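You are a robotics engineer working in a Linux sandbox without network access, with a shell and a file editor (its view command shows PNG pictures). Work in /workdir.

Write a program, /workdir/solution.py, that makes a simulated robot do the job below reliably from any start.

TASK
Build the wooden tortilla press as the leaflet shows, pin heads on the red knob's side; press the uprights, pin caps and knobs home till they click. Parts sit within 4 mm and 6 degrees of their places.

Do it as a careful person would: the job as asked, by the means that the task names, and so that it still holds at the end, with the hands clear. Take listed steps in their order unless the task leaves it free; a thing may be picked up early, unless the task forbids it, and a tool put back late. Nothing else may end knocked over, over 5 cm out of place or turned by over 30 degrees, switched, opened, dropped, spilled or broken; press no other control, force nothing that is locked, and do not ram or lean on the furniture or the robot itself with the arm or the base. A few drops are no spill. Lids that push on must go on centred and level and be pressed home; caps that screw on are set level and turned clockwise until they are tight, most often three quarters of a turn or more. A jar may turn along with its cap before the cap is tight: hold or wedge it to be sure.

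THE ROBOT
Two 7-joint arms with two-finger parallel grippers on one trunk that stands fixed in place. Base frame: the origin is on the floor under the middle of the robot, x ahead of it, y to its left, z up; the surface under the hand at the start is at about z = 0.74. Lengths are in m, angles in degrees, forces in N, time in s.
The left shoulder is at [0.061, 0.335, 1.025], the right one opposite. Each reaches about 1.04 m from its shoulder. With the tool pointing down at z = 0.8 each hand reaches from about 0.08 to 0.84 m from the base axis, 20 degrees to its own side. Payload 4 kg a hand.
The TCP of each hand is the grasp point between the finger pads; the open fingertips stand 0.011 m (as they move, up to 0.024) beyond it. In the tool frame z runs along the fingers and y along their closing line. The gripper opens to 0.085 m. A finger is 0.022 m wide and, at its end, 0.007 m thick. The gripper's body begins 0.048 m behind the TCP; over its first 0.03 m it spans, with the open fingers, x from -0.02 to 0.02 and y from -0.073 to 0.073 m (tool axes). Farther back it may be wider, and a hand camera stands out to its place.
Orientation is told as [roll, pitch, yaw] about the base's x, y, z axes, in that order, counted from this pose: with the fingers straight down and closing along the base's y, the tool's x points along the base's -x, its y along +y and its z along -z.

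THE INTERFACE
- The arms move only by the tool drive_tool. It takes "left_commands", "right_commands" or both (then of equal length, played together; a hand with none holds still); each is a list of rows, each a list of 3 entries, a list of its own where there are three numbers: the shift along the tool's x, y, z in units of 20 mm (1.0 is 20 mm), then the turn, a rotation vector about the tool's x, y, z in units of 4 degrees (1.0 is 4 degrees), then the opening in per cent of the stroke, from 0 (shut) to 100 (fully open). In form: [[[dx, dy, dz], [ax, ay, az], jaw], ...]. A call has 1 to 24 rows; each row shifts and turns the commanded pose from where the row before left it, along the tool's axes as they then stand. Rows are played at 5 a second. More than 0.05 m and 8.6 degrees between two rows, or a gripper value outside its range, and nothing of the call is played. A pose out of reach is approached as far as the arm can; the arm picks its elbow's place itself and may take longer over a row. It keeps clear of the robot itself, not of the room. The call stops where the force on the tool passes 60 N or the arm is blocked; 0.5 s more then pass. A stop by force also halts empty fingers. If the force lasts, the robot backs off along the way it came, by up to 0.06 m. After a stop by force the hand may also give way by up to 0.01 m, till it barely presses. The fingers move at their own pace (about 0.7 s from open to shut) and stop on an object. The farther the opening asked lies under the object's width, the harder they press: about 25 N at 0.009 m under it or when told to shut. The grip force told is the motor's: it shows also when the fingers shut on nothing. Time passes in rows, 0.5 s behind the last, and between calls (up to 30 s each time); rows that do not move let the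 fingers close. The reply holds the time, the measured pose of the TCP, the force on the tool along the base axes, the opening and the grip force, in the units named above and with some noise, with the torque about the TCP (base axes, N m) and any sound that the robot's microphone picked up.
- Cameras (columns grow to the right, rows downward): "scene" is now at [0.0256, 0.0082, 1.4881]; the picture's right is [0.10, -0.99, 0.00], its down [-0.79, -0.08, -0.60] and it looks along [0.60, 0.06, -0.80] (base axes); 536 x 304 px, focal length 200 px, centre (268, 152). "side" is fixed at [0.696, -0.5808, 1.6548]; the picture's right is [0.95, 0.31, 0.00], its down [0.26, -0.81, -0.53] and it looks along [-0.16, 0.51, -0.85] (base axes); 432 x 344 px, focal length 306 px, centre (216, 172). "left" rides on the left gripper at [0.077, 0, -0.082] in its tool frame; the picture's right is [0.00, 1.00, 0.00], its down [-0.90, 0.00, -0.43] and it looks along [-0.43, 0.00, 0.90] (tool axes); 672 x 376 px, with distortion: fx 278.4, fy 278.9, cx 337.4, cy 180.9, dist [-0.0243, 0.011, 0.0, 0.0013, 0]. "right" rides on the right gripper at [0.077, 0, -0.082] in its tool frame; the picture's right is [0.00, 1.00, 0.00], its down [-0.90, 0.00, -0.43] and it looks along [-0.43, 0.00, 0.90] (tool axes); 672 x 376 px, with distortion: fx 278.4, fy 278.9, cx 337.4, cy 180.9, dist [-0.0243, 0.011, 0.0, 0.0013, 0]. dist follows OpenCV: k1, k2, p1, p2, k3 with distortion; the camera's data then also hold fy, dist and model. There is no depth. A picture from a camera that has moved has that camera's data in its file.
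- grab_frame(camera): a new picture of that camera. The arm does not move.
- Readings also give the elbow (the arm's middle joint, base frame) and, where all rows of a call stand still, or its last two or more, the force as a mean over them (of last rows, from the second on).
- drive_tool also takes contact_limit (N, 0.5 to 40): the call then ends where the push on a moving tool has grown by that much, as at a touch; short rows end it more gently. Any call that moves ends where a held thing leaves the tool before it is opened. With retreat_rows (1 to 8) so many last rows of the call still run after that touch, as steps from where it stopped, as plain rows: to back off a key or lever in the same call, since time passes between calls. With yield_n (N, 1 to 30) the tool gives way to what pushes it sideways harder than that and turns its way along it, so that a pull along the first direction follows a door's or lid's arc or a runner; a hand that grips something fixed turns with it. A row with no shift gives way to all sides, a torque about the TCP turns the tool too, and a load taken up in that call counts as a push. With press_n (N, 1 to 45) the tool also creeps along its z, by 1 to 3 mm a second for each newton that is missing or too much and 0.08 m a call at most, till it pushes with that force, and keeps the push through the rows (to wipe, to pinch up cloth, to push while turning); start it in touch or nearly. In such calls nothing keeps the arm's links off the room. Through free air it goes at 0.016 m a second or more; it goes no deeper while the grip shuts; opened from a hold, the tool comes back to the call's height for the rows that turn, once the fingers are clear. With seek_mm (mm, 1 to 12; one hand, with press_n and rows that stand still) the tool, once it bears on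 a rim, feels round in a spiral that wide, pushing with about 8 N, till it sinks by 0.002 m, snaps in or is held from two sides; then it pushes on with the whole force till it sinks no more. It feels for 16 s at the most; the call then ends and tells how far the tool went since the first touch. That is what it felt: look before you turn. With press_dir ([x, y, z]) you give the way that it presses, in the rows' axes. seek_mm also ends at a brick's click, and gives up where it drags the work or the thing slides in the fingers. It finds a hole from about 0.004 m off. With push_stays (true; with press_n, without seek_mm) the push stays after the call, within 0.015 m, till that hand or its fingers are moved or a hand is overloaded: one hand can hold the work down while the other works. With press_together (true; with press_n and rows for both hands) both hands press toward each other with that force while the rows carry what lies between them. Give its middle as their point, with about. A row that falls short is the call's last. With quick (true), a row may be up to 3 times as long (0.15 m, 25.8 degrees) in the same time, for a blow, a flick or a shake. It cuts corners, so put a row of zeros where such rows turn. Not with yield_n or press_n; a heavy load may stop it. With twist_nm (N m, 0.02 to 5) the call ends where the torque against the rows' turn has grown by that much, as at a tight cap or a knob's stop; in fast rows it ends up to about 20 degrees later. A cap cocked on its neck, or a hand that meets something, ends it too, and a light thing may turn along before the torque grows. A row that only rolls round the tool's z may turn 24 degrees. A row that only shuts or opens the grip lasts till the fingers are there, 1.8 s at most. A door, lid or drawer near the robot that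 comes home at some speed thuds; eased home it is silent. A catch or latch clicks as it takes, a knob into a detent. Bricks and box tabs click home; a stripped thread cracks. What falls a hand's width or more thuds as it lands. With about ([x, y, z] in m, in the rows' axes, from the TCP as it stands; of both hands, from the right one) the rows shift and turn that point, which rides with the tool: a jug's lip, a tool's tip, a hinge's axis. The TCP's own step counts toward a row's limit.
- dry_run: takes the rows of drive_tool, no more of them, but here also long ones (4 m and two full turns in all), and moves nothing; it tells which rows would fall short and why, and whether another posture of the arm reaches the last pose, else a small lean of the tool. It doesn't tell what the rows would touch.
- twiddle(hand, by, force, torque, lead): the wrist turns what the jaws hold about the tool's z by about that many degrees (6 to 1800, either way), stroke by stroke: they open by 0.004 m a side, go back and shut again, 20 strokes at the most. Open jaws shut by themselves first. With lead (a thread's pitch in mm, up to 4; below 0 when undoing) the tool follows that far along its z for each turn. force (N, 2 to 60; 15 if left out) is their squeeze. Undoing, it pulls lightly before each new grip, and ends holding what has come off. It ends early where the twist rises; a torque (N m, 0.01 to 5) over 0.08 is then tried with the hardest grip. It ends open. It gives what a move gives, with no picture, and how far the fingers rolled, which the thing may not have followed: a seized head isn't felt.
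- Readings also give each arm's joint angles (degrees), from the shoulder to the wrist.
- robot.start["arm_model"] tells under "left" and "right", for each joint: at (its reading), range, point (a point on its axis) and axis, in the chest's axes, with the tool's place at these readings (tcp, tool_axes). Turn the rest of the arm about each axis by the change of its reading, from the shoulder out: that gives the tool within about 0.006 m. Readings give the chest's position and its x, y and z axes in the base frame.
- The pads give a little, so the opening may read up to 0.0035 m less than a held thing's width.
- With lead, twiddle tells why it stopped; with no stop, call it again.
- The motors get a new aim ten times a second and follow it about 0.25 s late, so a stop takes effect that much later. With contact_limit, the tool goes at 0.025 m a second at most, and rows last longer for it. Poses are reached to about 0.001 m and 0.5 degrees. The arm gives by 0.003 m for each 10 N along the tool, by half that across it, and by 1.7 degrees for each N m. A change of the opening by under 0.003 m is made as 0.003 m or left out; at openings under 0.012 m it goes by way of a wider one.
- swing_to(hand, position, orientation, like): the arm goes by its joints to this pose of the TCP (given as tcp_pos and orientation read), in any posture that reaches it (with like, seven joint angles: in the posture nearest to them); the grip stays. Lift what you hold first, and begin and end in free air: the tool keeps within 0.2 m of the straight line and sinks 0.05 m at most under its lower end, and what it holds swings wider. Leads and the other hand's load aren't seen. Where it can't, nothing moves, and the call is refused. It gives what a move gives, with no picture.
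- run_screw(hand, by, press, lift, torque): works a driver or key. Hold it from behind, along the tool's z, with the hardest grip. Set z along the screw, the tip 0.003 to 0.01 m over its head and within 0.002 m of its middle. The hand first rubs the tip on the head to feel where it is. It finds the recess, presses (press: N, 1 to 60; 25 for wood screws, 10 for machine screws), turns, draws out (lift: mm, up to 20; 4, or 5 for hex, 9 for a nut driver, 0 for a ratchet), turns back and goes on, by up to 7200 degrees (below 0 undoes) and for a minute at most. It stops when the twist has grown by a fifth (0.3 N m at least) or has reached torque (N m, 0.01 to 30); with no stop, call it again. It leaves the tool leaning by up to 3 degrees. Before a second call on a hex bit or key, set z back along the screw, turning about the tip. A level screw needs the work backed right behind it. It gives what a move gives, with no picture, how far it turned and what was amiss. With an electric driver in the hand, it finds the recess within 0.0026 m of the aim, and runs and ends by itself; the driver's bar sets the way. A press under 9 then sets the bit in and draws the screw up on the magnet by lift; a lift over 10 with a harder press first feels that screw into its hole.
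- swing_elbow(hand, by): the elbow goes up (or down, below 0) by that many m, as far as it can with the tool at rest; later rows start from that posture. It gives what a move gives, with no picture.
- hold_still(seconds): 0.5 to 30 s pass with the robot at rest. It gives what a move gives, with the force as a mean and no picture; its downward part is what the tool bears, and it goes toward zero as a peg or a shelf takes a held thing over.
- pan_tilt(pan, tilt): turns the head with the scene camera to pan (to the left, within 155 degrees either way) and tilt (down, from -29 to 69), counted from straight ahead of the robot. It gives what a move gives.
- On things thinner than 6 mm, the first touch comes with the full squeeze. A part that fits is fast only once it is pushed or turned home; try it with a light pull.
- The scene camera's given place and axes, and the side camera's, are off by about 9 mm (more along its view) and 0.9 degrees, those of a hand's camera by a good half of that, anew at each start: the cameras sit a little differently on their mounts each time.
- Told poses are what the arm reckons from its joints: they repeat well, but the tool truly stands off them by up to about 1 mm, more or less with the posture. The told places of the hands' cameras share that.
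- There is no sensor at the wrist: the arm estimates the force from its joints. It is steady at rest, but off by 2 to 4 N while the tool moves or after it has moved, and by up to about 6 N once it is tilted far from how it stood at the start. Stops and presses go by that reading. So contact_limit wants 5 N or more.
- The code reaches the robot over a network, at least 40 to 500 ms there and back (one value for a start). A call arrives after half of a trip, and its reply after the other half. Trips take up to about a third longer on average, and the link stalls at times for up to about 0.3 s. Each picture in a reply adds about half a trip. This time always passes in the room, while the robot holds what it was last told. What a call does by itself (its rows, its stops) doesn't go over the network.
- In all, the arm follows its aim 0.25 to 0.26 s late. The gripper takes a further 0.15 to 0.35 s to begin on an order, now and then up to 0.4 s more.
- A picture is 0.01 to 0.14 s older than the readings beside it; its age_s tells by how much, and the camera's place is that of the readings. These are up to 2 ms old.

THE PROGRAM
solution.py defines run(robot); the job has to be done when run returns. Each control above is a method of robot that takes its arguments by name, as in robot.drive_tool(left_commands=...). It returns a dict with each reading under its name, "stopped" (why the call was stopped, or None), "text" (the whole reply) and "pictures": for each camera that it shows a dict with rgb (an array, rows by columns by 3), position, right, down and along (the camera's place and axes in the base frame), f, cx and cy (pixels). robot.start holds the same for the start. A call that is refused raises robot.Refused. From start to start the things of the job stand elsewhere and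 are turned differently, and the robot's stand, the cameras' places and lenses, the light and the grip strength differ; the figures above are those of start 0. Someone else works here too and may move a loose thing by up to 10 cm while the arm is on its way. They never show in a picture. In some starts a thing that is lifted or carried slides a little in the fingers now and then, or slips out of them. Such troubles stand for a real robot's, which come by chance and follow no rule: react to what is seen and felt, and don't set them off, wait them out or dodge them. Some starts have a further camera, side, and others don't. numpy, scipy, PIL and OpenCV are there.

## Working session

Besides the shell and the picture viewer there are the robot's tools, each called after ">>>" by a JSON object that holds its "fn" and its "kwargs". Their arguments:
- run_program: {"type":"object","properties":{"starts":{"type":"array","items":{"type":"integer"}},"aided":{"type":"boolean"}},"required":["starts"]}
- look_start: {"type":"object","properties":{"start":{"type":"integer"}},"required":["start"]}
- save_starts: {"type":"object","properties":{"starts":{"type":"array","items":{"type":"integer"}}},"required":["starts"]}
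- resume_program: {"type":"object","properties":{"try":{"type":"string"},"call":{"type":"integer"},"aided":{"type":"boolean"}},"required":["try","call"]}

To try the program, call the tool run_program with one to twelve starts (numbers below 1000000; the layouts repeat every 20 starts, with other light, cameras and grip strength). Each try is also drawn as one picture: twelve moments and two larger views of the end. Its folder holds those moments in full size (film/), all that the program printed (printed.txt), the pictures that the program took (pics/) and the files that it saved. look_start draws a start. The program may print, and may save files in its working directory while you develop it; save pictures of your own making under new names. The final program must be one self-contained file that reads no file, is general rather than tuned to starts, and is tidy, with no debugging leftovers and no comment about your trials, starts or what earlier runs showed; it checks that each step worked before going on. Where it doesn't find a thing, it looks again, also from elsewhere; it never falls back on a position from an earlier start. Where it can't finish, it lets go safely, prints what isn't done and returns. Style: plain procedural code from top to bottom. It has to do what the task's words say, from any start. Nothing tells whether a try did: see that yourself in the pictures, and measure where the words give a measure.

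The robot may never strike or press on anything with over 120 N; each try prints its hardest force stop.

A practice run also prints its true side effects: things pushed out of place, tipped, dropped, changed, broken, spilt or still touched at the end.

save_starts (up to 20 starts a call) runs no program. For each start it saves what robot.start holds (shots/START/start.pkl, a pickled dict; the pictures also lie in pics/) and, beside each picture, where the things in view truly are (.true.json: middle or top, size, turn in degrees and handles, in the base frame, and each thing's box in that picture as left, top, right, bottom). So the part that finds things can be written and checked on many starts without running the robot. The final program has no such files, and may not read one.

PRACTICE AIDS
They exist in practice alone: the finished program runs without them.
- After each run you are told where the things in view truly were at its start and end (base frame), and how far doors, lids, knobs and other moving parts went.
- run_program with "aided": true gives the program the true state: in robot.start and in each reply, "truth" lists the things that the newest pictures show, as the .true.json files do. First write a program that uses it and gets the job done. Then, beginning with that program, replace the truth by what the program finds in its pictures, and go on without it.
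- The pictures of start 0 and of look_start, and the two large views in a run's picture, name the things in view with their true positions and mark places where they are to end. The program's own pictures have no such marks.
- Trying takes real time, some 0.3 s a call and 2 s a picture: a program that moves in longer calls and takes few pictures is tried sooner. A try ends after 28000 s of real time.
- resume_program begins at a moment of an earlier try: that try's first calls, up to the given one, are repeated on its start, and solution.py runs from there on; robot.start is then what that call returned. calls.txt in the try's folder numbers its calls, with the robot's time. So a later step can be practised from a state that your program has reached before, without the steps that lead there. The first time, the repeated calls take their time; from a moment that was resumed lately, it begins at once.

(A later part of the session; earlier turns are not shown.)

View /workdir/pics/a.png

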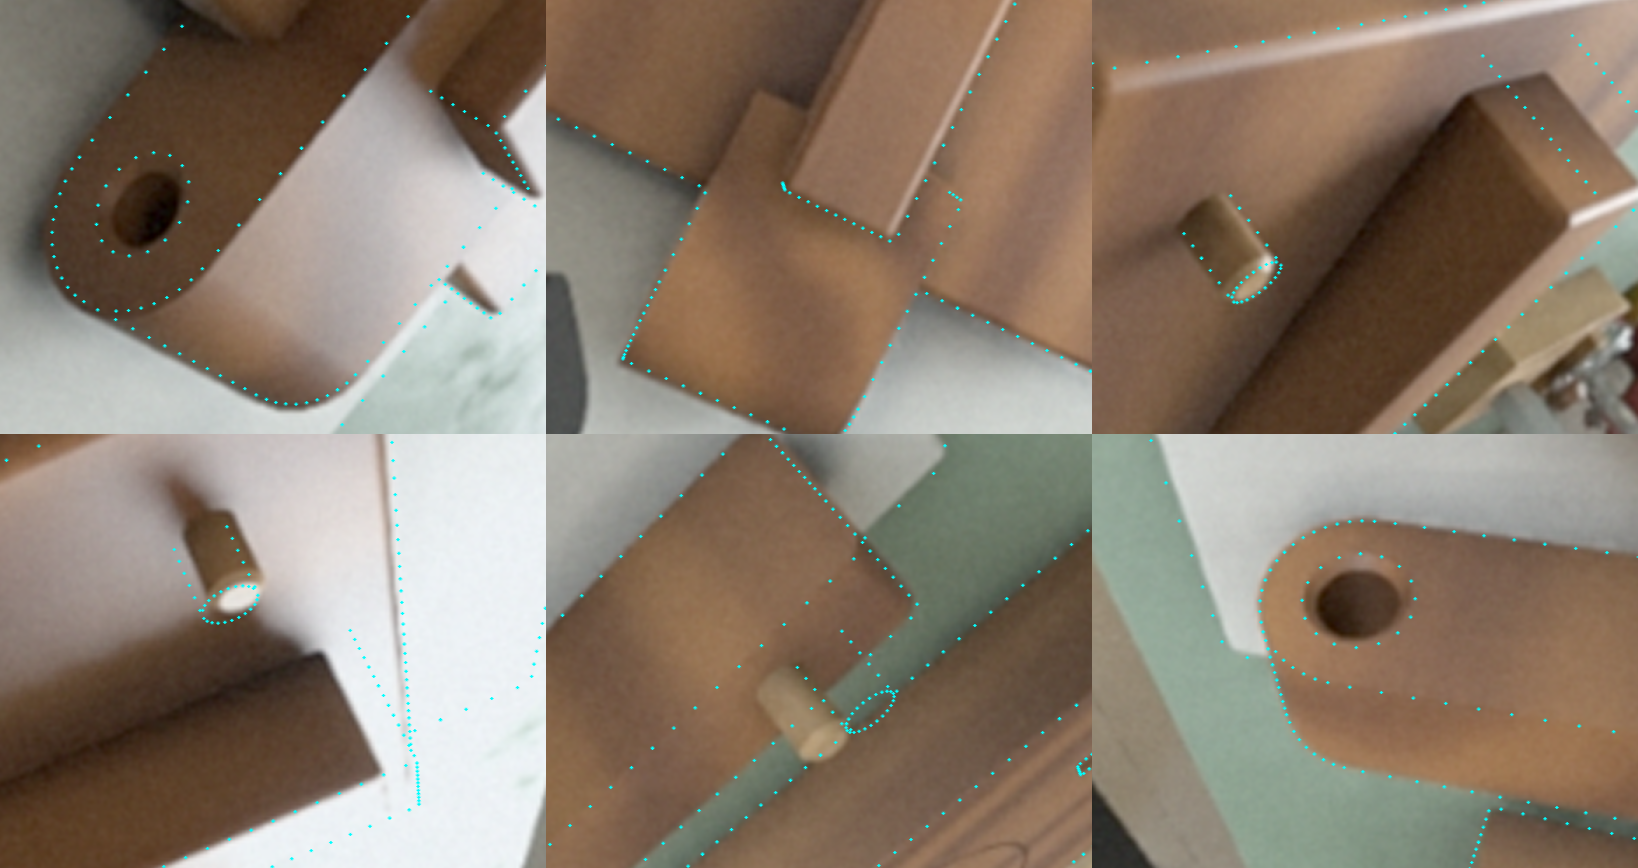

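View /workdir/pics/b.png

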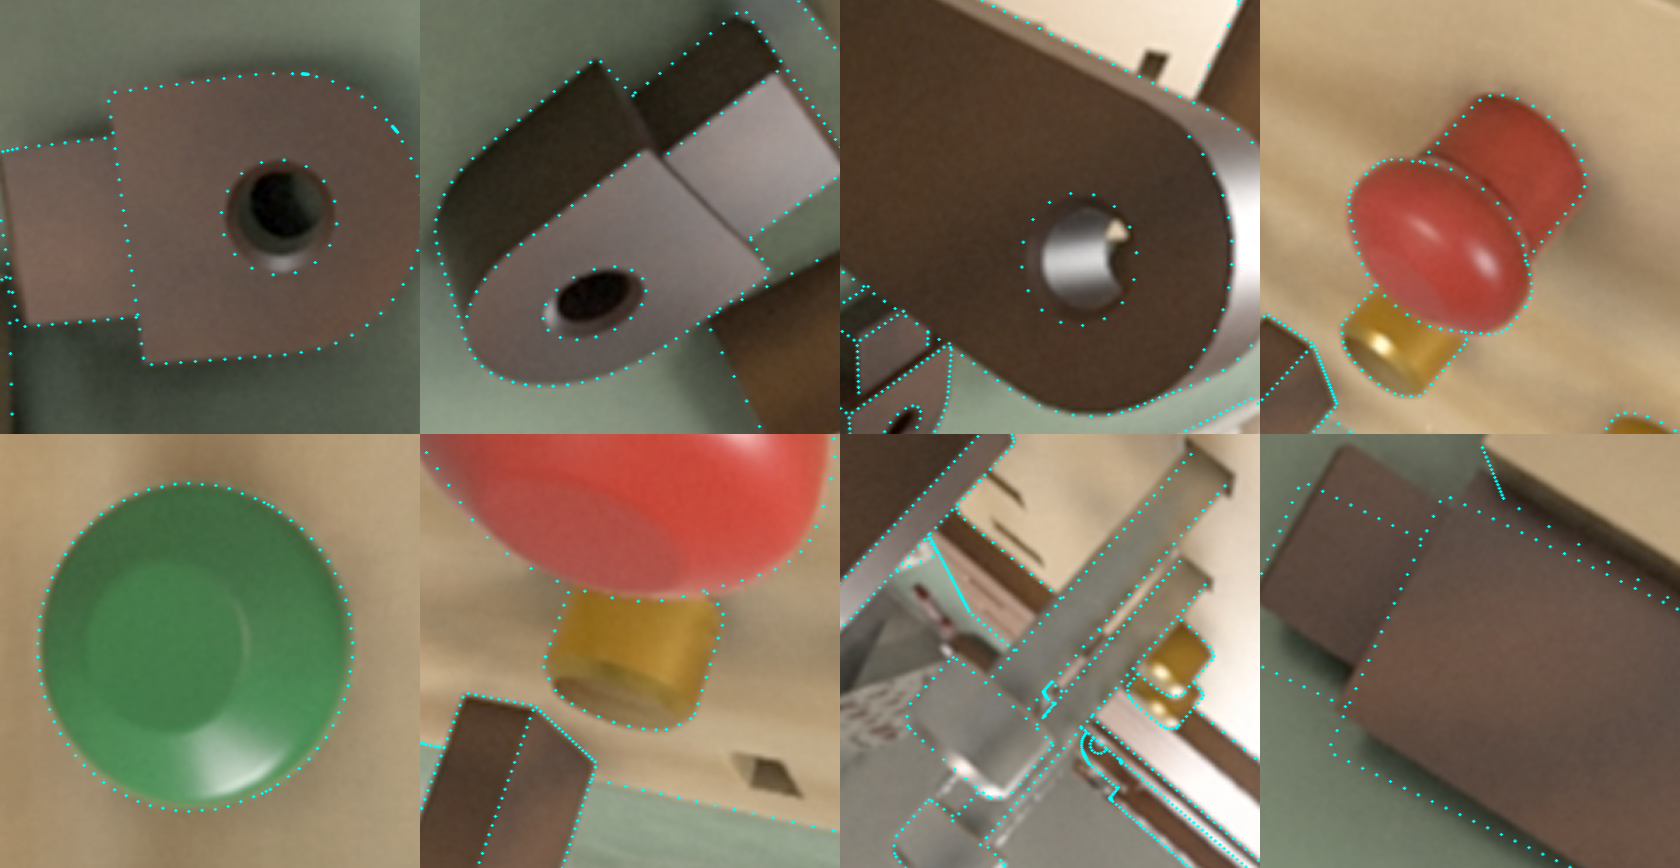

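```bash
cd /workdir && ls -la && cat p1_geom.py
```

```text
total 184
drwxr-xr-x  6 agent agent  4096 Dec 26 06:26 .
drwxr-xr-x 22 root  root   4096 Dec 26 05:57 ..
-rw-r--r--  1 agent agent  3173 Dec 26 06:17 cal4.pkl
-rw-r--r--  1 agent agent  3173 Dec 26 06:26 cal7.pkl
-rw-r--r--  1 agent agent  2199 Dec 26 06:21 dbg.py
-rw-r--r--  1 agent agent  3366 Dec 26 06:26 dev.py
-rw-r--r--  1 agent agent  1961 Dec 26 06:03 lib0.py
-rw-r--r--  1 agent agent  1761 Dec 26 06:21 main.py
-rw-r--r--  1 agent agent  9629 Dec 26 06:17 p1_geom.py
-rw-r--r--  1 agent agent  8441 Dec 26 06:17 p2_fit.py
-rw-r--r--  1 agent agent 18889 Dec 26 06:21 p4_arm.py
drwxr-xr-x  2 agent agent  4096 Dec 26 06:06 pics
drwxr-xr-x  7 agent agent  4096 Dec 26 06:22 runs
drwxr-xr-x 22 agent agent  4096 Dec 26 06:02 shots
-rw-r--r--  1 agent agent   694 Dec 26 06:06 show.py
-rw-r--r--  1 agent agent 40919 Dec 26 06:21 solution.py
drwxr-xr-x  3 agent agent  4096 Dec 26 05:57 start0
-rw-r--r--  1 agent agent  1128 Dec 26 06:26 t1.py
-rw-r--r--  1 agent agent   387 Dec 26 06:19 t2.py
-rw-r--r--  1 agent agent   532 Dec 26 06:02 tab.py
-rw-r--r--  1 agent agent 31972 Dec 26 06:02 tab.txt
"""Builds the wooden tortilla press in the order of its leaflet.

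Every part has a small model of convex solids. Colour finds the parts in the hand cameras'
pictures, the models' edges place them exactly, and a height map of the table tells which
grasps and paths are free. Poses are 4 x 4 matrices in the base frame; lengths are in m.
"""
import cv2
import numpy as np
from scipy.spatial import ConvexHull
from scipy.spatial.transform import Rotation

HANDS = ("left", "right")
OTHER = {"left": "right", "right": "left"}
EX, EY, EZ = np.eye(3)
STROKE = 0.085
TOOL_DOWN = np.diag([-1.0, 1.0, -1.0])


# ---------------------------------------------------------------- poses

def unit(v):
    return v / np.maximum(np.linalg.norm(v, axis=-1, keepdims=True), 1e-12)


def frame(rotation=None, at=(0, 0, 0)):
    pose = np.eye(4)
    pose[:3, 3] = at
    if rotation is not None:
        pose[:3, :3] = rotation
    return pose


def shift(x, y, z):
    return frame(at=(x, y, z))


def turn(axis, degrees):
    return frame(Rotation.from_rotvec(np.radians(degrees) * unit(np.asarray(axis, float))).as_matrix())


def moved(pose, by):
    return frame(at=by) @ pose


def inv(pose):
    return np.linalg.inv(pose)


def carry(pose, points):
    return points @ pose[:3, :3].T + pose[:3, 3]


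def rotvec(rotation):
    return Rotation.from_matrix(rotation).as_rotvec()


def apart(a, b):
    """Distance (m) and angle (degrees) between two poses."""
    return np.linalg.norm(a[:3, 3] - b[:3, 3]), np.degrees(np.linalg.norm(rotvec(a[:3, :3].T @ b[:3, :3])))


def twisted(pose, twist, about):
    rotation = Rotation.from_rotvec(twist[3:]).as_matrix()
    return frame(rotation, about + twist[:3] - rotation @ about) @ pose


# ---------------------------------------------------------------- shapes

def box(x, y, z):
    return np.array([[a, b, c] for a in x for b in y for c in z], float)


def circle(radius, count=24):
    angles = np.arange(count) * 2 * np.pi / count
    return radius * np.column_stack([np.cos(angles), np.sin(angles)])


def lathe(*profile):
    """Points of a body turned about z, from (radius, z) pairs."""
    return np.vstack([np.column_stack([circle(r), np.full(24, z)]) for r, z in profile])


def slab(half, outline):
    """Points of an outline in (y, z), drawn out along x."""
    return np.array([[x, y, z] for x in (-half, half) for y, z in outline])


def solid(points):
    hull = ConvexHull(points)
    edges = []
    for i, neighbours in enumerate(hull.neighbors):
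        for k, j in enumerate(neighbours):
            if j > i and hull.equations[i, :3] @ hull.equations[j, :3] < 0.9999:
                a, b = points[np.delete(hull.simplices[i], k)]
                edges.append([a, b, hull.equations[i, :3], hull.equations[j, :3]])
    corners = points[hull.vertices]
    middle = (corners.min(0) + corners.max(0)) / 2
    return {"planes": np.unique(np.round(hull.equations, 6), axis=0), "corners": corners, "edges": edges,
            "faces": points[hull.simplices], "middle": middle,
            "radius": np.linalg.norm(corners - middle, axis=1).max()}


def mark(loop, normal):
    """Edges of an outline that lies in a face, such as the rim of a hole."""
    return [[a, b, normal, normal] for a, b in zip(loop, np.roll(loop, 1, axis=0))]


def slot(x, y):
    return mark(np.array([[x + a * SLOT[0], y + b * SLOT[1], 0] for a, b in ((-1, -1), (1, -1), (1, 1), (-1, 1))]), EZ)


def bore(half, y, z):
    rim = circle(SINK_RADIUS, 16) + (y, z)
    return [e for s in (-1, 1) for e in mark(np.column_stack([np.full(16, s * half), rim]), s * EX)]


def skin(solids, spacing):
    """Points spread over the surface of the solids."""
    points = []
    for body in solids:
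        for face in body["faces"]:
            a, b, c = np.roll(face, -np.argmin([np.linalg.norm(face[i - 1] - face[i - 2]) for i in range(3)]), axis=0)
            s = np.linspace(0, 1, int(max(np.linalg.norm(b - a), np.linalg.norm(c - a)) / spacing * 1.5) + 2)
            t = np.linspace(0, 1, int(np.linalg.norm(c - b) / spacing * 1.5) + 2)
            points.append((a + s[:, None, None] * (b - a + t[None, :, None] * (c - b))).reshape(-1, 3))
    points = np.vstack(points)
    cells = np.round(points / spacing)
    order = np.argsort(-np.abs(points - points.mean(0)).sum(1))
    kept = points[order][np.unique(cells[order], axis=0, return_index=True)[1]]
    return np.vstack([kept] + [body["corners"] for body in solids])


def model(colour, bodies, marks=(), spacing=0.002):
    """A part: its solids, and sample points along every edge that a picture may show."""
    solids = [solid(points) for points in bodies]
    samples = []
    for a, b, n1, n2 in [e for body in solids for e in body["edges"]] + list(marks):
        length = np.linalg.norm(b - a)
        count = max(1, int(round(length / (spacing if length > 0.03 else 0.002))))
        samples += [[a + (b - a) * (k + 0.5) / count, (b - a) / length, n1, n2] for k in range(count)]
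    at, along, n1, n2 = np.array(samples).transpose(1, 0, 2)
    bend = (n1 * n2).sum(1)
    corners = np.vstack([body["corners"] for body in solids])
    return {"colour": colour, "solids": solids, "corners": corners, "at": at, "along": along, "n1": n1, "n2": n2,
            "sharp": (bend < 0.6) | (bend > 0.99999), "middle": (corners.min(0) + corners.max(0)) / 2,
            "size": np.ptp(corners, axis=0)}


# ---------------------------------------------------------------- the kit

SLOT = (0.0063, 0.0123)
SINK_RADIUS = 0.0075
TENON = 0.018
CHEEK_X, POST_X, SLOT_Y = 0.034, 0.022, 0.110
CHEEK_HOLE, POST_HOLE = 0.020, 0.060
BASE_THICK, BLOCK_THICK, BOARD_THICK = 0.032, 0.028, 0.006
PLATE_PEG = np.array([0.056, -0.056, 0.020])
LEVER_PEG = np.array([0.0, 0.235, 0.013])
PEG_HEIGHT = 0.012
PIN_HEAD = 0.013
PIN_SHAFT = {"long pin": 0.100, "short pin": 0.076}
CAP_HEIGHT = 0.016


def upright(hole):
    arch = [(-0.018, 0), (0.018, 0)] + [(y, hole + z) for y, z in circle(0.018) if z > -1e-9]
    tenon = box((-0.006, 0.006), (-0.012, 0.012), (-TENON, 0.002))
    return model("dark", [slab(0.009, arch), tenon], bore(0.009, 0, hole))


def pin(shaft):
    return model("steel", [lathe((0.011, 0), (0.011, PIN_HEAD - 0.002), (0.009, PIN_HEAD)),
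                           lathe((0.004, 0.001), (0.004, -shaft + 0.002), (0.003, -shaft))])


def peg(at):
    return lathe((0.004, -0.001), (0.004, PEG_HEIGHT)) + at


MODELS = {
    "base": model("wood", [box((-0.09, 0.09), (-0.14, 0.14), (-BASE_THICK, 0))],
                  [e for s in (-1, 1) for e in slot(s * CHEEK_X, SLOT_Y) + slot(s * POST_X, -SLOT_Y)], 0.005),
    "plate": model("wood", [box((-0.085, 0.085), (-0.085, 0.085), (0, 0.020)),
                            box((-0.012, 0.012), (-0.075, 0.075), (0.019, 0.047)),
                            slab(0.024, [(0.062, 0.005), (0.062, 0.035)] + list(circle(0.015) + (SLOT_Y, CHEEK_HOLE))),
                            peg(PLATE_PEG)], bore(0.024, SLOT_Y, CHEEK_HOLE), 0.004),
    "lever": model("wood", [slab(0.012, [(0.249, -0.013), (0.249, 0.013)] + list(circle(0.013))), peg(LEVER_PEG)],
                   bore(0.012, 0, 0), 0.004),
    "cheek": upright(CHEEK_HOLE),
    "post": upright(POST_HOLE),
    "long pin": pin(PIN_SHAFT["long pin"]),
    "short pin": pin(PIN_SHAFT["short pin"]),
    "cap": model("brass", [lathe((0.011, 0), (0.011, CAP_HEIGHT - 0.002), (0.009, CAP_HEIGHT))]),
    "red knob": model("red", [lathe((0.010, 0), (0.010, 0.018)),
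                              lathe((0.010, 0.015), (0.014, 0.019), (0.014, 0.023), (0.008, 0.028))]),
    "green knob": model("green", [lathe((0.010, 0), (0.010, 0.020)),
                                  lathe((0.012, 0.018), (0.021, 0.023), (0.021, 0.029), (0.011, 0.036))]),
    "block": model("pale", [box((-0.115, 0.115), (-0.105, 0.105), (-BLOCK_THICK, 0))], (), 0.005),
    "board": model("white", [box((-0.135, 0.135), (-0.15, 0.15), (-BOARD_THICK, 0))], (), 0.008),
    "leaflet": model("white", [slab(0.21, [(0, 0), (0.135, 0.265), (0.193, 0)])], (), 0.01),
}


def kind(name):
    return name.rstrip(" 12")


def shape(name):
    return MODELS[kind(name)]


# ---------------------------------------------------------------- the gripper

def tip_reach(gap):
    """How far the fingertips stand beyond the TCP at this opening."""
    return np.sqrt(0.0572 ** 2 - (gap / 2 - 0.0052) ** 2) - 0.0328


def finger_bodies(gap):
    half, tip, share = gap / 2, tip_reach(gap), gap / STROKE
    knuckle = (0.056 + 0.012 * share ** 0.8, -0.062 - 0.026 * share)
    links = [(half + 0.001, tip - 0.040), (half + 0.014, tip - 0.039), (half + 0.032, tip - 0.043),
             (half + 0.033, tip - 0.053), (0.006, -0.078), (0.035, -0.097)] + list(circle(0.007, 6) + knuckle)
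    one = [box((-0.011, 0.011), (half, half + 0.007), (tip - 0.0375, tip)),
           slab(0.008, [(half + 0.006, tip - 0.004), (half + 0.012, tip - 0.006), (half + 0.014, tip - 0.040),
                        (half + 0.006, tip - 0.040)]),
           slab(0.0195, links)]
    return [points * (1, side, 1) for points in one for side in (1, -1)]


HAND_BODIES = [slab(0.0195, [(-0.02, -0.047), (0.02, -0.047), (-0.042, -0.08), (0.042, -0.08), (-0.04, -0.1), (0.04, -0.1)]),
               lathe((0.039, -0.096), (0.039, -0.16)),
               lathe((0.041, -0.16), (0.046, -0.35)),
               box((-0.058, -0.03), (-0.019, 0.019), (-0.12, -0.082)),
               np.array([[x, y, z] for y in (-0.016, 0.016) for x, z in
                         ((0.066, -0.094), (0.091, -0.082), (0.102, -0.105), (0.077, -0.118), (0.036, -0.126))]),
               box((0.03, 0.088), (-0.046, 0.046), (-0.171, -0.142))]
```

```bash
cd /workdir && cat p2_fit.py && cat dbg.py && cat dev.py
```

```text
# ---------------------------------------------------------------- pictures and edge fitting

CAMERA_AXES = np.array([[0, 1, 0], [-0.9026, 0, -0.4305], [-0.4305, 0, 0.9026]]).T
MOUNT = {hand: frame(CAMERA_AXES, (0.077, 0, -0.0811)) for hand in HANDS}


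def make_view(hand, picture, tools, gaps):
    """A picture without lens distortion, with the places of both hands when it was taken."""
    lens = np.array([[picture["f"], 0, picture["cx"]], [0, picture.get("fy", picture["f"]), picture["cy"]], [0, 0, 1]])
    height, width = picture["rgb"].shape[:2]
    maps = cv2.initUndistortRectifyMap(lens, np.array(picture.get("dist", np.zeros(5)), float), None, lens,
                                       (width, height), cv2.CV_32FC1)
    rgb = cv2.remap(np.asarray(picture["rgb"], np.float32), *maps, cv2.INTER_CUBIC, borderMode=cv2.BORDER_REPLICATE)
    rgb = np.clip(rgb, 0, 255)
    red, green, blue = np.moveaxis(cv2.GaussianBlur(rgb, (0, 0), 0.6), 2, 0) + 15
    tones = np.dstack([np.sqrt((red + 2 * green + blue) / 400) * 2, 1.5 * np.log(red / green), 0.7 * np.log(blue / green)])
    return {"hand": hand, "lens": lens, "rgb": rgb, "tones": tones, "tools": tools, "gaps": gaps}


def camera(view):
    return view["tools"][view["hand"]] @ MOUNT[view["hand"]]


def project(view, points):
    """Pixels of points in the base frame, and the points in the camera's frame."""
    local = carry(inv(camera(view)), points)
    return (local / np.maximum(local[..., 2:], 0.005)) @ view["lens"][:2].T, local


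def inside(view, pixels, border):
    height, width = view["rgb"].shape[:2]
    return ((pixels > border) & (pixels < (width - 1 - border, height - 1 - border))).all(-1)


def hand_solids(view):
    if "hands" not in view:
        view["hands"] = [(view["tools"][hand], solid(points)) for hand in HANDS
                         for points in finger_bodies(view["gaps"][hand]) + HAND_BODIES[:1 if hand == view["hand"] else None]]
    return view["hands"]


def hidden(points, eye, bodies, grow):
    """Which points lie behind one of the placed solids, when these are grown by so much."""
    result = np.zeros(len(points), bool)
    rays = unit(points - eye)
    for pose, body in bodies:
        towards = carry(pose, body["middle"]) - eye
        near = np.flatnonzero(~result & (towards @ towards - (rays @ towards) ** 2 < (body["radius"] + abs(grow)) ** 2))
        if len(near):
            normals = body["planes"][:, :3] @ pose[:3, :3].T
            offsets = body["planes"][:, 3] - normals @ pose[:3, 3] - grow
            here, there = points[near] @ normals.T + offsets, eye @ normals.T + offsets
            cut = here / np.where(np.abs(here - there) < 1e-12, 1e-12, here - there)
            enter = np.where(here > 0, np.where(there > 0, np.inf, cut), 0).max(1)
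            result[near] = enter < np.where((there > 0) & (here <= 0), cut, 1).min(1)
    return result


def placed_solids(poses, names):
    return [(poses[name], body) for name in names for body in shape(name)["solids"]]


def visible_edges(view, name, poses):
    """Indices of the part's edge samples that the view shows."""
    part, eye = shape(name), camera(view)[:3, 3]
    towards = unit(carry(inv(poses[name]), eye) - part["at"])
    one, two = (part["n1"] * towards).sum(1), (part["n2"] * towards).sum(1)
    outline = one * two < 0
    index = np.flatnonzero(outline | (part["sharp"] & (np.minimum(one, two) > 0.2)))
    points = carry(poses[name], part["at"][index])
    pixels, local = project(view, points)
    keep = inside(view, pixels, 5) & (local[:, 2] > 0.03)
    index, points = index[keep], points[keep]
    keep = ~hidden(points, eye, placed_solids(poses, [n for n in poses if n != "leaflet" or n == name]), -0.0003)
    index, points = index[keep], points[keep]
    return index[~hidden(points, eye, hand_solids(view), 0.0012)]


def match_edges(view, points, along, reach):
    """Looks across each edge for the picture's edge: its offset in pixels, its strength, and
    how that offset changes as the point moves."""
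    pixels, local = project(view, points)
    tangent = unit(project(view, points + 0.0005 * along)[0] - pixels)
    normal = tangent @ [[0, 1], [-1, 0]]
    steps = np.arange(-reach - 1.5, reach + 1.51, 0.5)
    profile = 0
    for side in (-1, 0, 1):
        spots = pixels[:, None] + steps[:, None] * normal[:, None] + side * tangent[:, None]
        profile = profile + cv2.remap(view["tones"], spots.astype(np.float32), None, cv2.INTER_LINEAR,
                                      borderMode=cv2.BORDER_REPLICATE) / 3
    slope = np.linalg.norm(profile[:, 4:] + profile[:, 3:-1] - profile[:, 1:-3] - profile[:, :-4], axis=2) / 3
    steps, before, here, after = steps[3:-3], slope[:, :-2], slope[:, 1:-1], slope[:, 2:]
    peaks = np.where((here >= before) & (here > after), here, 0)
    best = np.arange(len(points)), np.argmax(peaks * np.exp(-(steps / reach) ** 2), axis=1)
    fine = 0.25 * (before - after)[best] / np.minimum((before - 2 * here + after)[best], -1e-6)
    scaled = normal * np.diag(view["lens"])[:2] / local[:, 2:]
    change = np.column_stack([scaled, -(scaled * local[:, :2]).sum(1) / local[:, 2]]) @ camera(view)[:3, :3].T
    return steps[best[1]] + np.clip(fine, -0.5, 0.5), peaks[best], change


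def freedom(shifts, degrees, axes=np.eye(3)):
    """The twists that a fit may use, each as large as its expected error."""
    twists = np.zeros((6, 6))
    twists[:3, :3], twists[3:, 3:] = axes * shifts, axes * np.radians(degrees)
    return twists


def fit(views, poses, groups, reaches=(5, 4, 3, 2, 2, 1.5), mounts=None):
    """Moves each group of parts, given as (names, freedom), until its edges lie on those of the
    pictures. With mounts (a freedom), the cameras' seats on the hands are corrected too.
    Returns the new poses and, for each part, the share and the number of edge points found."""
    poses = dict(poses)
    size = 6 * len(groups) + 12 + 3 * len(views)
    total, shown = np.zeros(size), {}
    for step, reach in enumerate(reaches):
        system, pull = np.eye(size), -total
        found = {name: [0, 0] for names, _ in groups for name in names}
        pivots = [carry(poses[names[0]], shape(names[0])["middle"]) for names, _ in groups]
        for v, view in enumerate(views):
            lens_pose = camera(view)
            seat, sway = 6 * (len(groups) + HANDS.index(view["hand"])), 6 * len(groups) + 12 + 3 * v
            for g, (names, free) in enumerate(groups):
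                for name in names:
                    if step % 2 == 0:
                        shown[v, name] = visible_edges(view, name, poses)
                    index = shown[v, name]
                    if len(index) == 0:
                        continue
                    points = carry(poses[name], shape(name)["at"][index])
                    offset, strength, change = match_edges(view, points, shape(name)["along"][index] @ poses[name][:3, :3].T, reach)
                    rows = np.zeros((len(index), size))
                    rows[:, 6 * g:6 * g + 6] = np.hstack([change, np.cross(points - pivots[g], change)]) @ free
                    if mounts is not None:
                        local = change @ lens_pose[:3, :3]
                        rows[:, seat:seat + 6] = -np.hstack([local, np.cross(carry(inv(lens_pose), points), local)]) @ mounts
                    rows[:, sway:sway + 3] = change * VIEW_SWAY
                    offset = offset - rows[:, sway:sway + 3] @ total[sway:sway + 3]
                    weight = np.clip((strength - 0.015) / 0.06, 0, 1) / (1 + (offset / (0.3 * reach)) ** 2) / reach ** 2
                    system += rows.T @ (rows * weight[:, None])
                    pull = pull + rows.T @ (weight * offset)
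                    found[name][0] += np.sum((strength > 0.03) & (np.abs(offset) < 1))
                    found[name][1] += len(index)
        change = np.linalg.solve(system, pull)
        total += change
        for g, (names, free) in enumerate(groups):
            for name in names:
                poses[name] = twisted(poses[name], free @ change[6 * g:6 * g + 6], pivots[g])
        for k, hand in enumerate(HANDS if mounts is not None else ()):
            seat = 6 * (len(groups) + k)
            MOUNT[hand] = MOUNT[hand] @ twisted(np.eye(4), mounts @ change[seat:seat + 6], np.zeros(3))
    return poses, {name: (hits / max(count, 1), hits) for name, (hits, count) in found.items()}


VIEW_SWAY = 0.0002


import pickle as _pk, time as _time
_snap0, _act0 = snap, act
_LOG = {"n": 0, "calls": 0, "tag": ""}
def dbg(*a):
    print("[%d %.0fs]" % (_LOG["calls"], NOW.get("clock", 0)), *[np.round(x, 4) if isinstance(x, (np.ndarray, float)) else x for x in a], flush=True)
def act(control, **arguments):
    _LOG["calls"] += 1
    try:
        r = _act0(control, **arguments)
    except Exception as e:
        dbg("REFUSED", control, str(e)[:200]); raise
    extra = [l for l in r["text"].split("\n") if not l.startswith(("left_", "right_", "clock", "chest", "head pan", "left joints", "right joints", "truth"))]
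    if control != "grab_frame" and (extra or control == "swing_to"): dbg("  ", control, {k: v for k, v in arguments.items() if "commands" not in k and k not in ("like", "position", "orientation", "press_dir")}, extra)
    return r
_dry0 = passes_dry_run
def passes_dry_run(hand, path):
    _LOG["calls"] += 1
    ok = _dry0(hand, path)
    if not ok: dbg("dry run failed", hand, path[-1][:3, 3])
    return ok
def snap(hand):
    v = _snap0(hand)
    pic = dict(NOW["pictures"][hand]); pic["rgb"] = cv2.imencode(".png", np.asarray(pic["rgb"]))[1]
    _pk.dump(dict(pic=pic, hand=hand, r={k: x for k, x in NOW.items() if k not in ("pictures", "robot", "text", "arm_model")}, parts=dict(PARTS), held=dict(HELD), mount=dict(MOUNT), table=dict(TABLE), call=_LOG["calls"]),
             open("v%03d_%s%s.pkl" % (_LOG["n"], hand, _LOG["tag"]), "wb"))
    v["id"] = _LOG["n"]; _LOG["n"] += 1
    return v
_NAMES={'tortilla press base':'base','press plate':'plate','press lever':'lever','hinge cheek':'cheek','lever post':'post','long pin':'long pin','short pin':'short pin','pin cap':'cap','small red knob':'red knob','large green knob':'green knob','socket block':'block','parts board':'board','leaflet':'leaflet'}
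def truth_poses(things):
    P={}
    for t in things:
        if t['name'] not in _NAMES: continue
        k=_NAMES[t['name']]; n=k
        if k in('cheek','post','cap'): n=k+(' 2' if k+' 1' in P else ' 1')
        R=turn(EZ,t['yaw'])
        if k in('cheek','post') and t['tilt']>45: R=R@turn(EY,90)
        P[n]=frame(at=t['centre'])@R@frame(at=-MODELS[k]['middle'])
    return P
import pickle,glob,sys,time
for _f in ('p1_geom.py','p2_fit.py'): exec(compile(open(_f).read(),_f,'exec'))
np.set_printoptions(precision=4,suppress=True,linewidth=170)
def load(f): return pickle.load(open(f,'rb'))
def tool_of(r,h): return frame(Rotation.from_euler('xyz',r[h+'_orientation'],degrees=True).as_matrix()@TOOL_DOWN,r[h+'_tcp_pos'])
def old_view(f):
    d=load(f); h='left' if '_left' in f else 'right'
    v=make_view(h,d['pic'],{k:tool_of(d['r'],k) for k in HANDS},{k:d['r'][k+'_finger_gap'] for k in HANDS}); v['file']=f; v['pic']=d['pic']; return v
def overlay(view,poses,names,sc=4,around=None,half=(110,80),hands=False,gamma=0.7,dots=True):
    im=(255*(view['rgb'][:,:,::-1]/255.)**gamma).astype(np.uint8)
    if around is None: c=np.array([336,188]); half=(336,188)
    else: c=np.round(project(view,np.array([around],float))[0][0]).astype(int)
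    o=c-half
    M=np.array([[sc,0,-o[0]*sc],[0,sc,-o[1]*sc]],float)
    im=cv2.warpAffine(im,M,(int(2*half[0]*sc),int(2*half[1]*sc)),flags=cv2.INTER_CUBIC)
    for n in names:
        i=visible_edges(view,n,poses)
        if len(i)==0: continue
        px=project(view,carry(poses[n],shape(n)['at'][i]))[0]
        for p in (px-o)*sc: cv2.circle(im,tuple(np.round(p*8).astype(int)),8 if sc>2 else 5,(255,255,0),-1,cv2.LINE_AA,3)
    if hands:
        for pose,b in hand_solids(view):
            px,l=project(view,carry(pose,b['corners']))
            if l[:,2].min()>0.006: cv2.polylines(im,[cv2.convexHull(((px-o)*sc).astype(np.int32))],True,(0,255,255),1)
    return im
def grid(ims,cols,out='pics/a.png'):
    ims=list(ims); H=max(i.shape[0] for i in ims); W=max(i.shape[1] for i in ims)
    ims=[np.pad(i,((0,H-i.shape[0]),(0,W-i.shape[1]),(0,0))) for i in ims]
    while len(ims)%cols: ims.append(ims[0]*0)
    cv2.imwrite(out,np.vstack([np.hstack(ims[i:i+cols]) for i in range(0,len(ims),cols)]))
NAMES={'tortilla press base':'base','press plate':'plate','press lever':'lever','hinge cheek':'cheek','lever post':'post','long pin':'long pin','short pin':'short pin','pin cap':'cap','small red knob':'red knob','large green knob':'green knob','socket block':'block','parts board':'board','leaflet':'leaflet'}
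def truth_poses(things):
    "poses from truth; lying uprights get a guessed roll"
    P={}
    for t in things:
        if t['name'] not in NAMES: continue
        k=NAMES[t['name']]; n=k
        if k in('cheek','post','cap'): n=k+(' 2' if k+' 1' in P else ' 1')
        R=turn(EZ,t['yaw'])
        if k in('cheek','post') and t['tilt']>45: R=R@turn(EY,90)
        P[n]=frame(at=t['centre'])@R@frame(at=-MODELS[k]['middle'])
    return P
def start_truth(s):
    import json; T={}
    for f in glob.glob(f'shots/{s}/pics/*.true.json'):
        for t in json.load(open(f))['things']: T[(t['name'],tuple(t['centre']))]=t
    return [T[k] for k in sorted(T)]
def view_of(f,use_axes=False):
    d=load(f); pic=dict(d['pic']); pic['rgb']=cv2.imdecode(pic['rgb'],1); h=d['hand']
    tools={k:tool_of(d['r'],k) for k in HANDS}
    if use_axes: tools[h][:3,:3]=Rotation.from_matrix(np.array([pic['right'],pic['down'],pic['along']]).T@CAMERA_AXES.T).as_matrix()
    v=make_view(h,pic,tools,{k:d['r'][k+'_finger_gap'] for k in HANDS}); v['file']=f; v['d']=d; v['pic']=pic; return v
def views_of(run,pat='*',**k): return [view_of(f,**k) for f in sorted(glob.glob(f'runs/{run}*/v[0-9]*{pat}.pkl'))]
```

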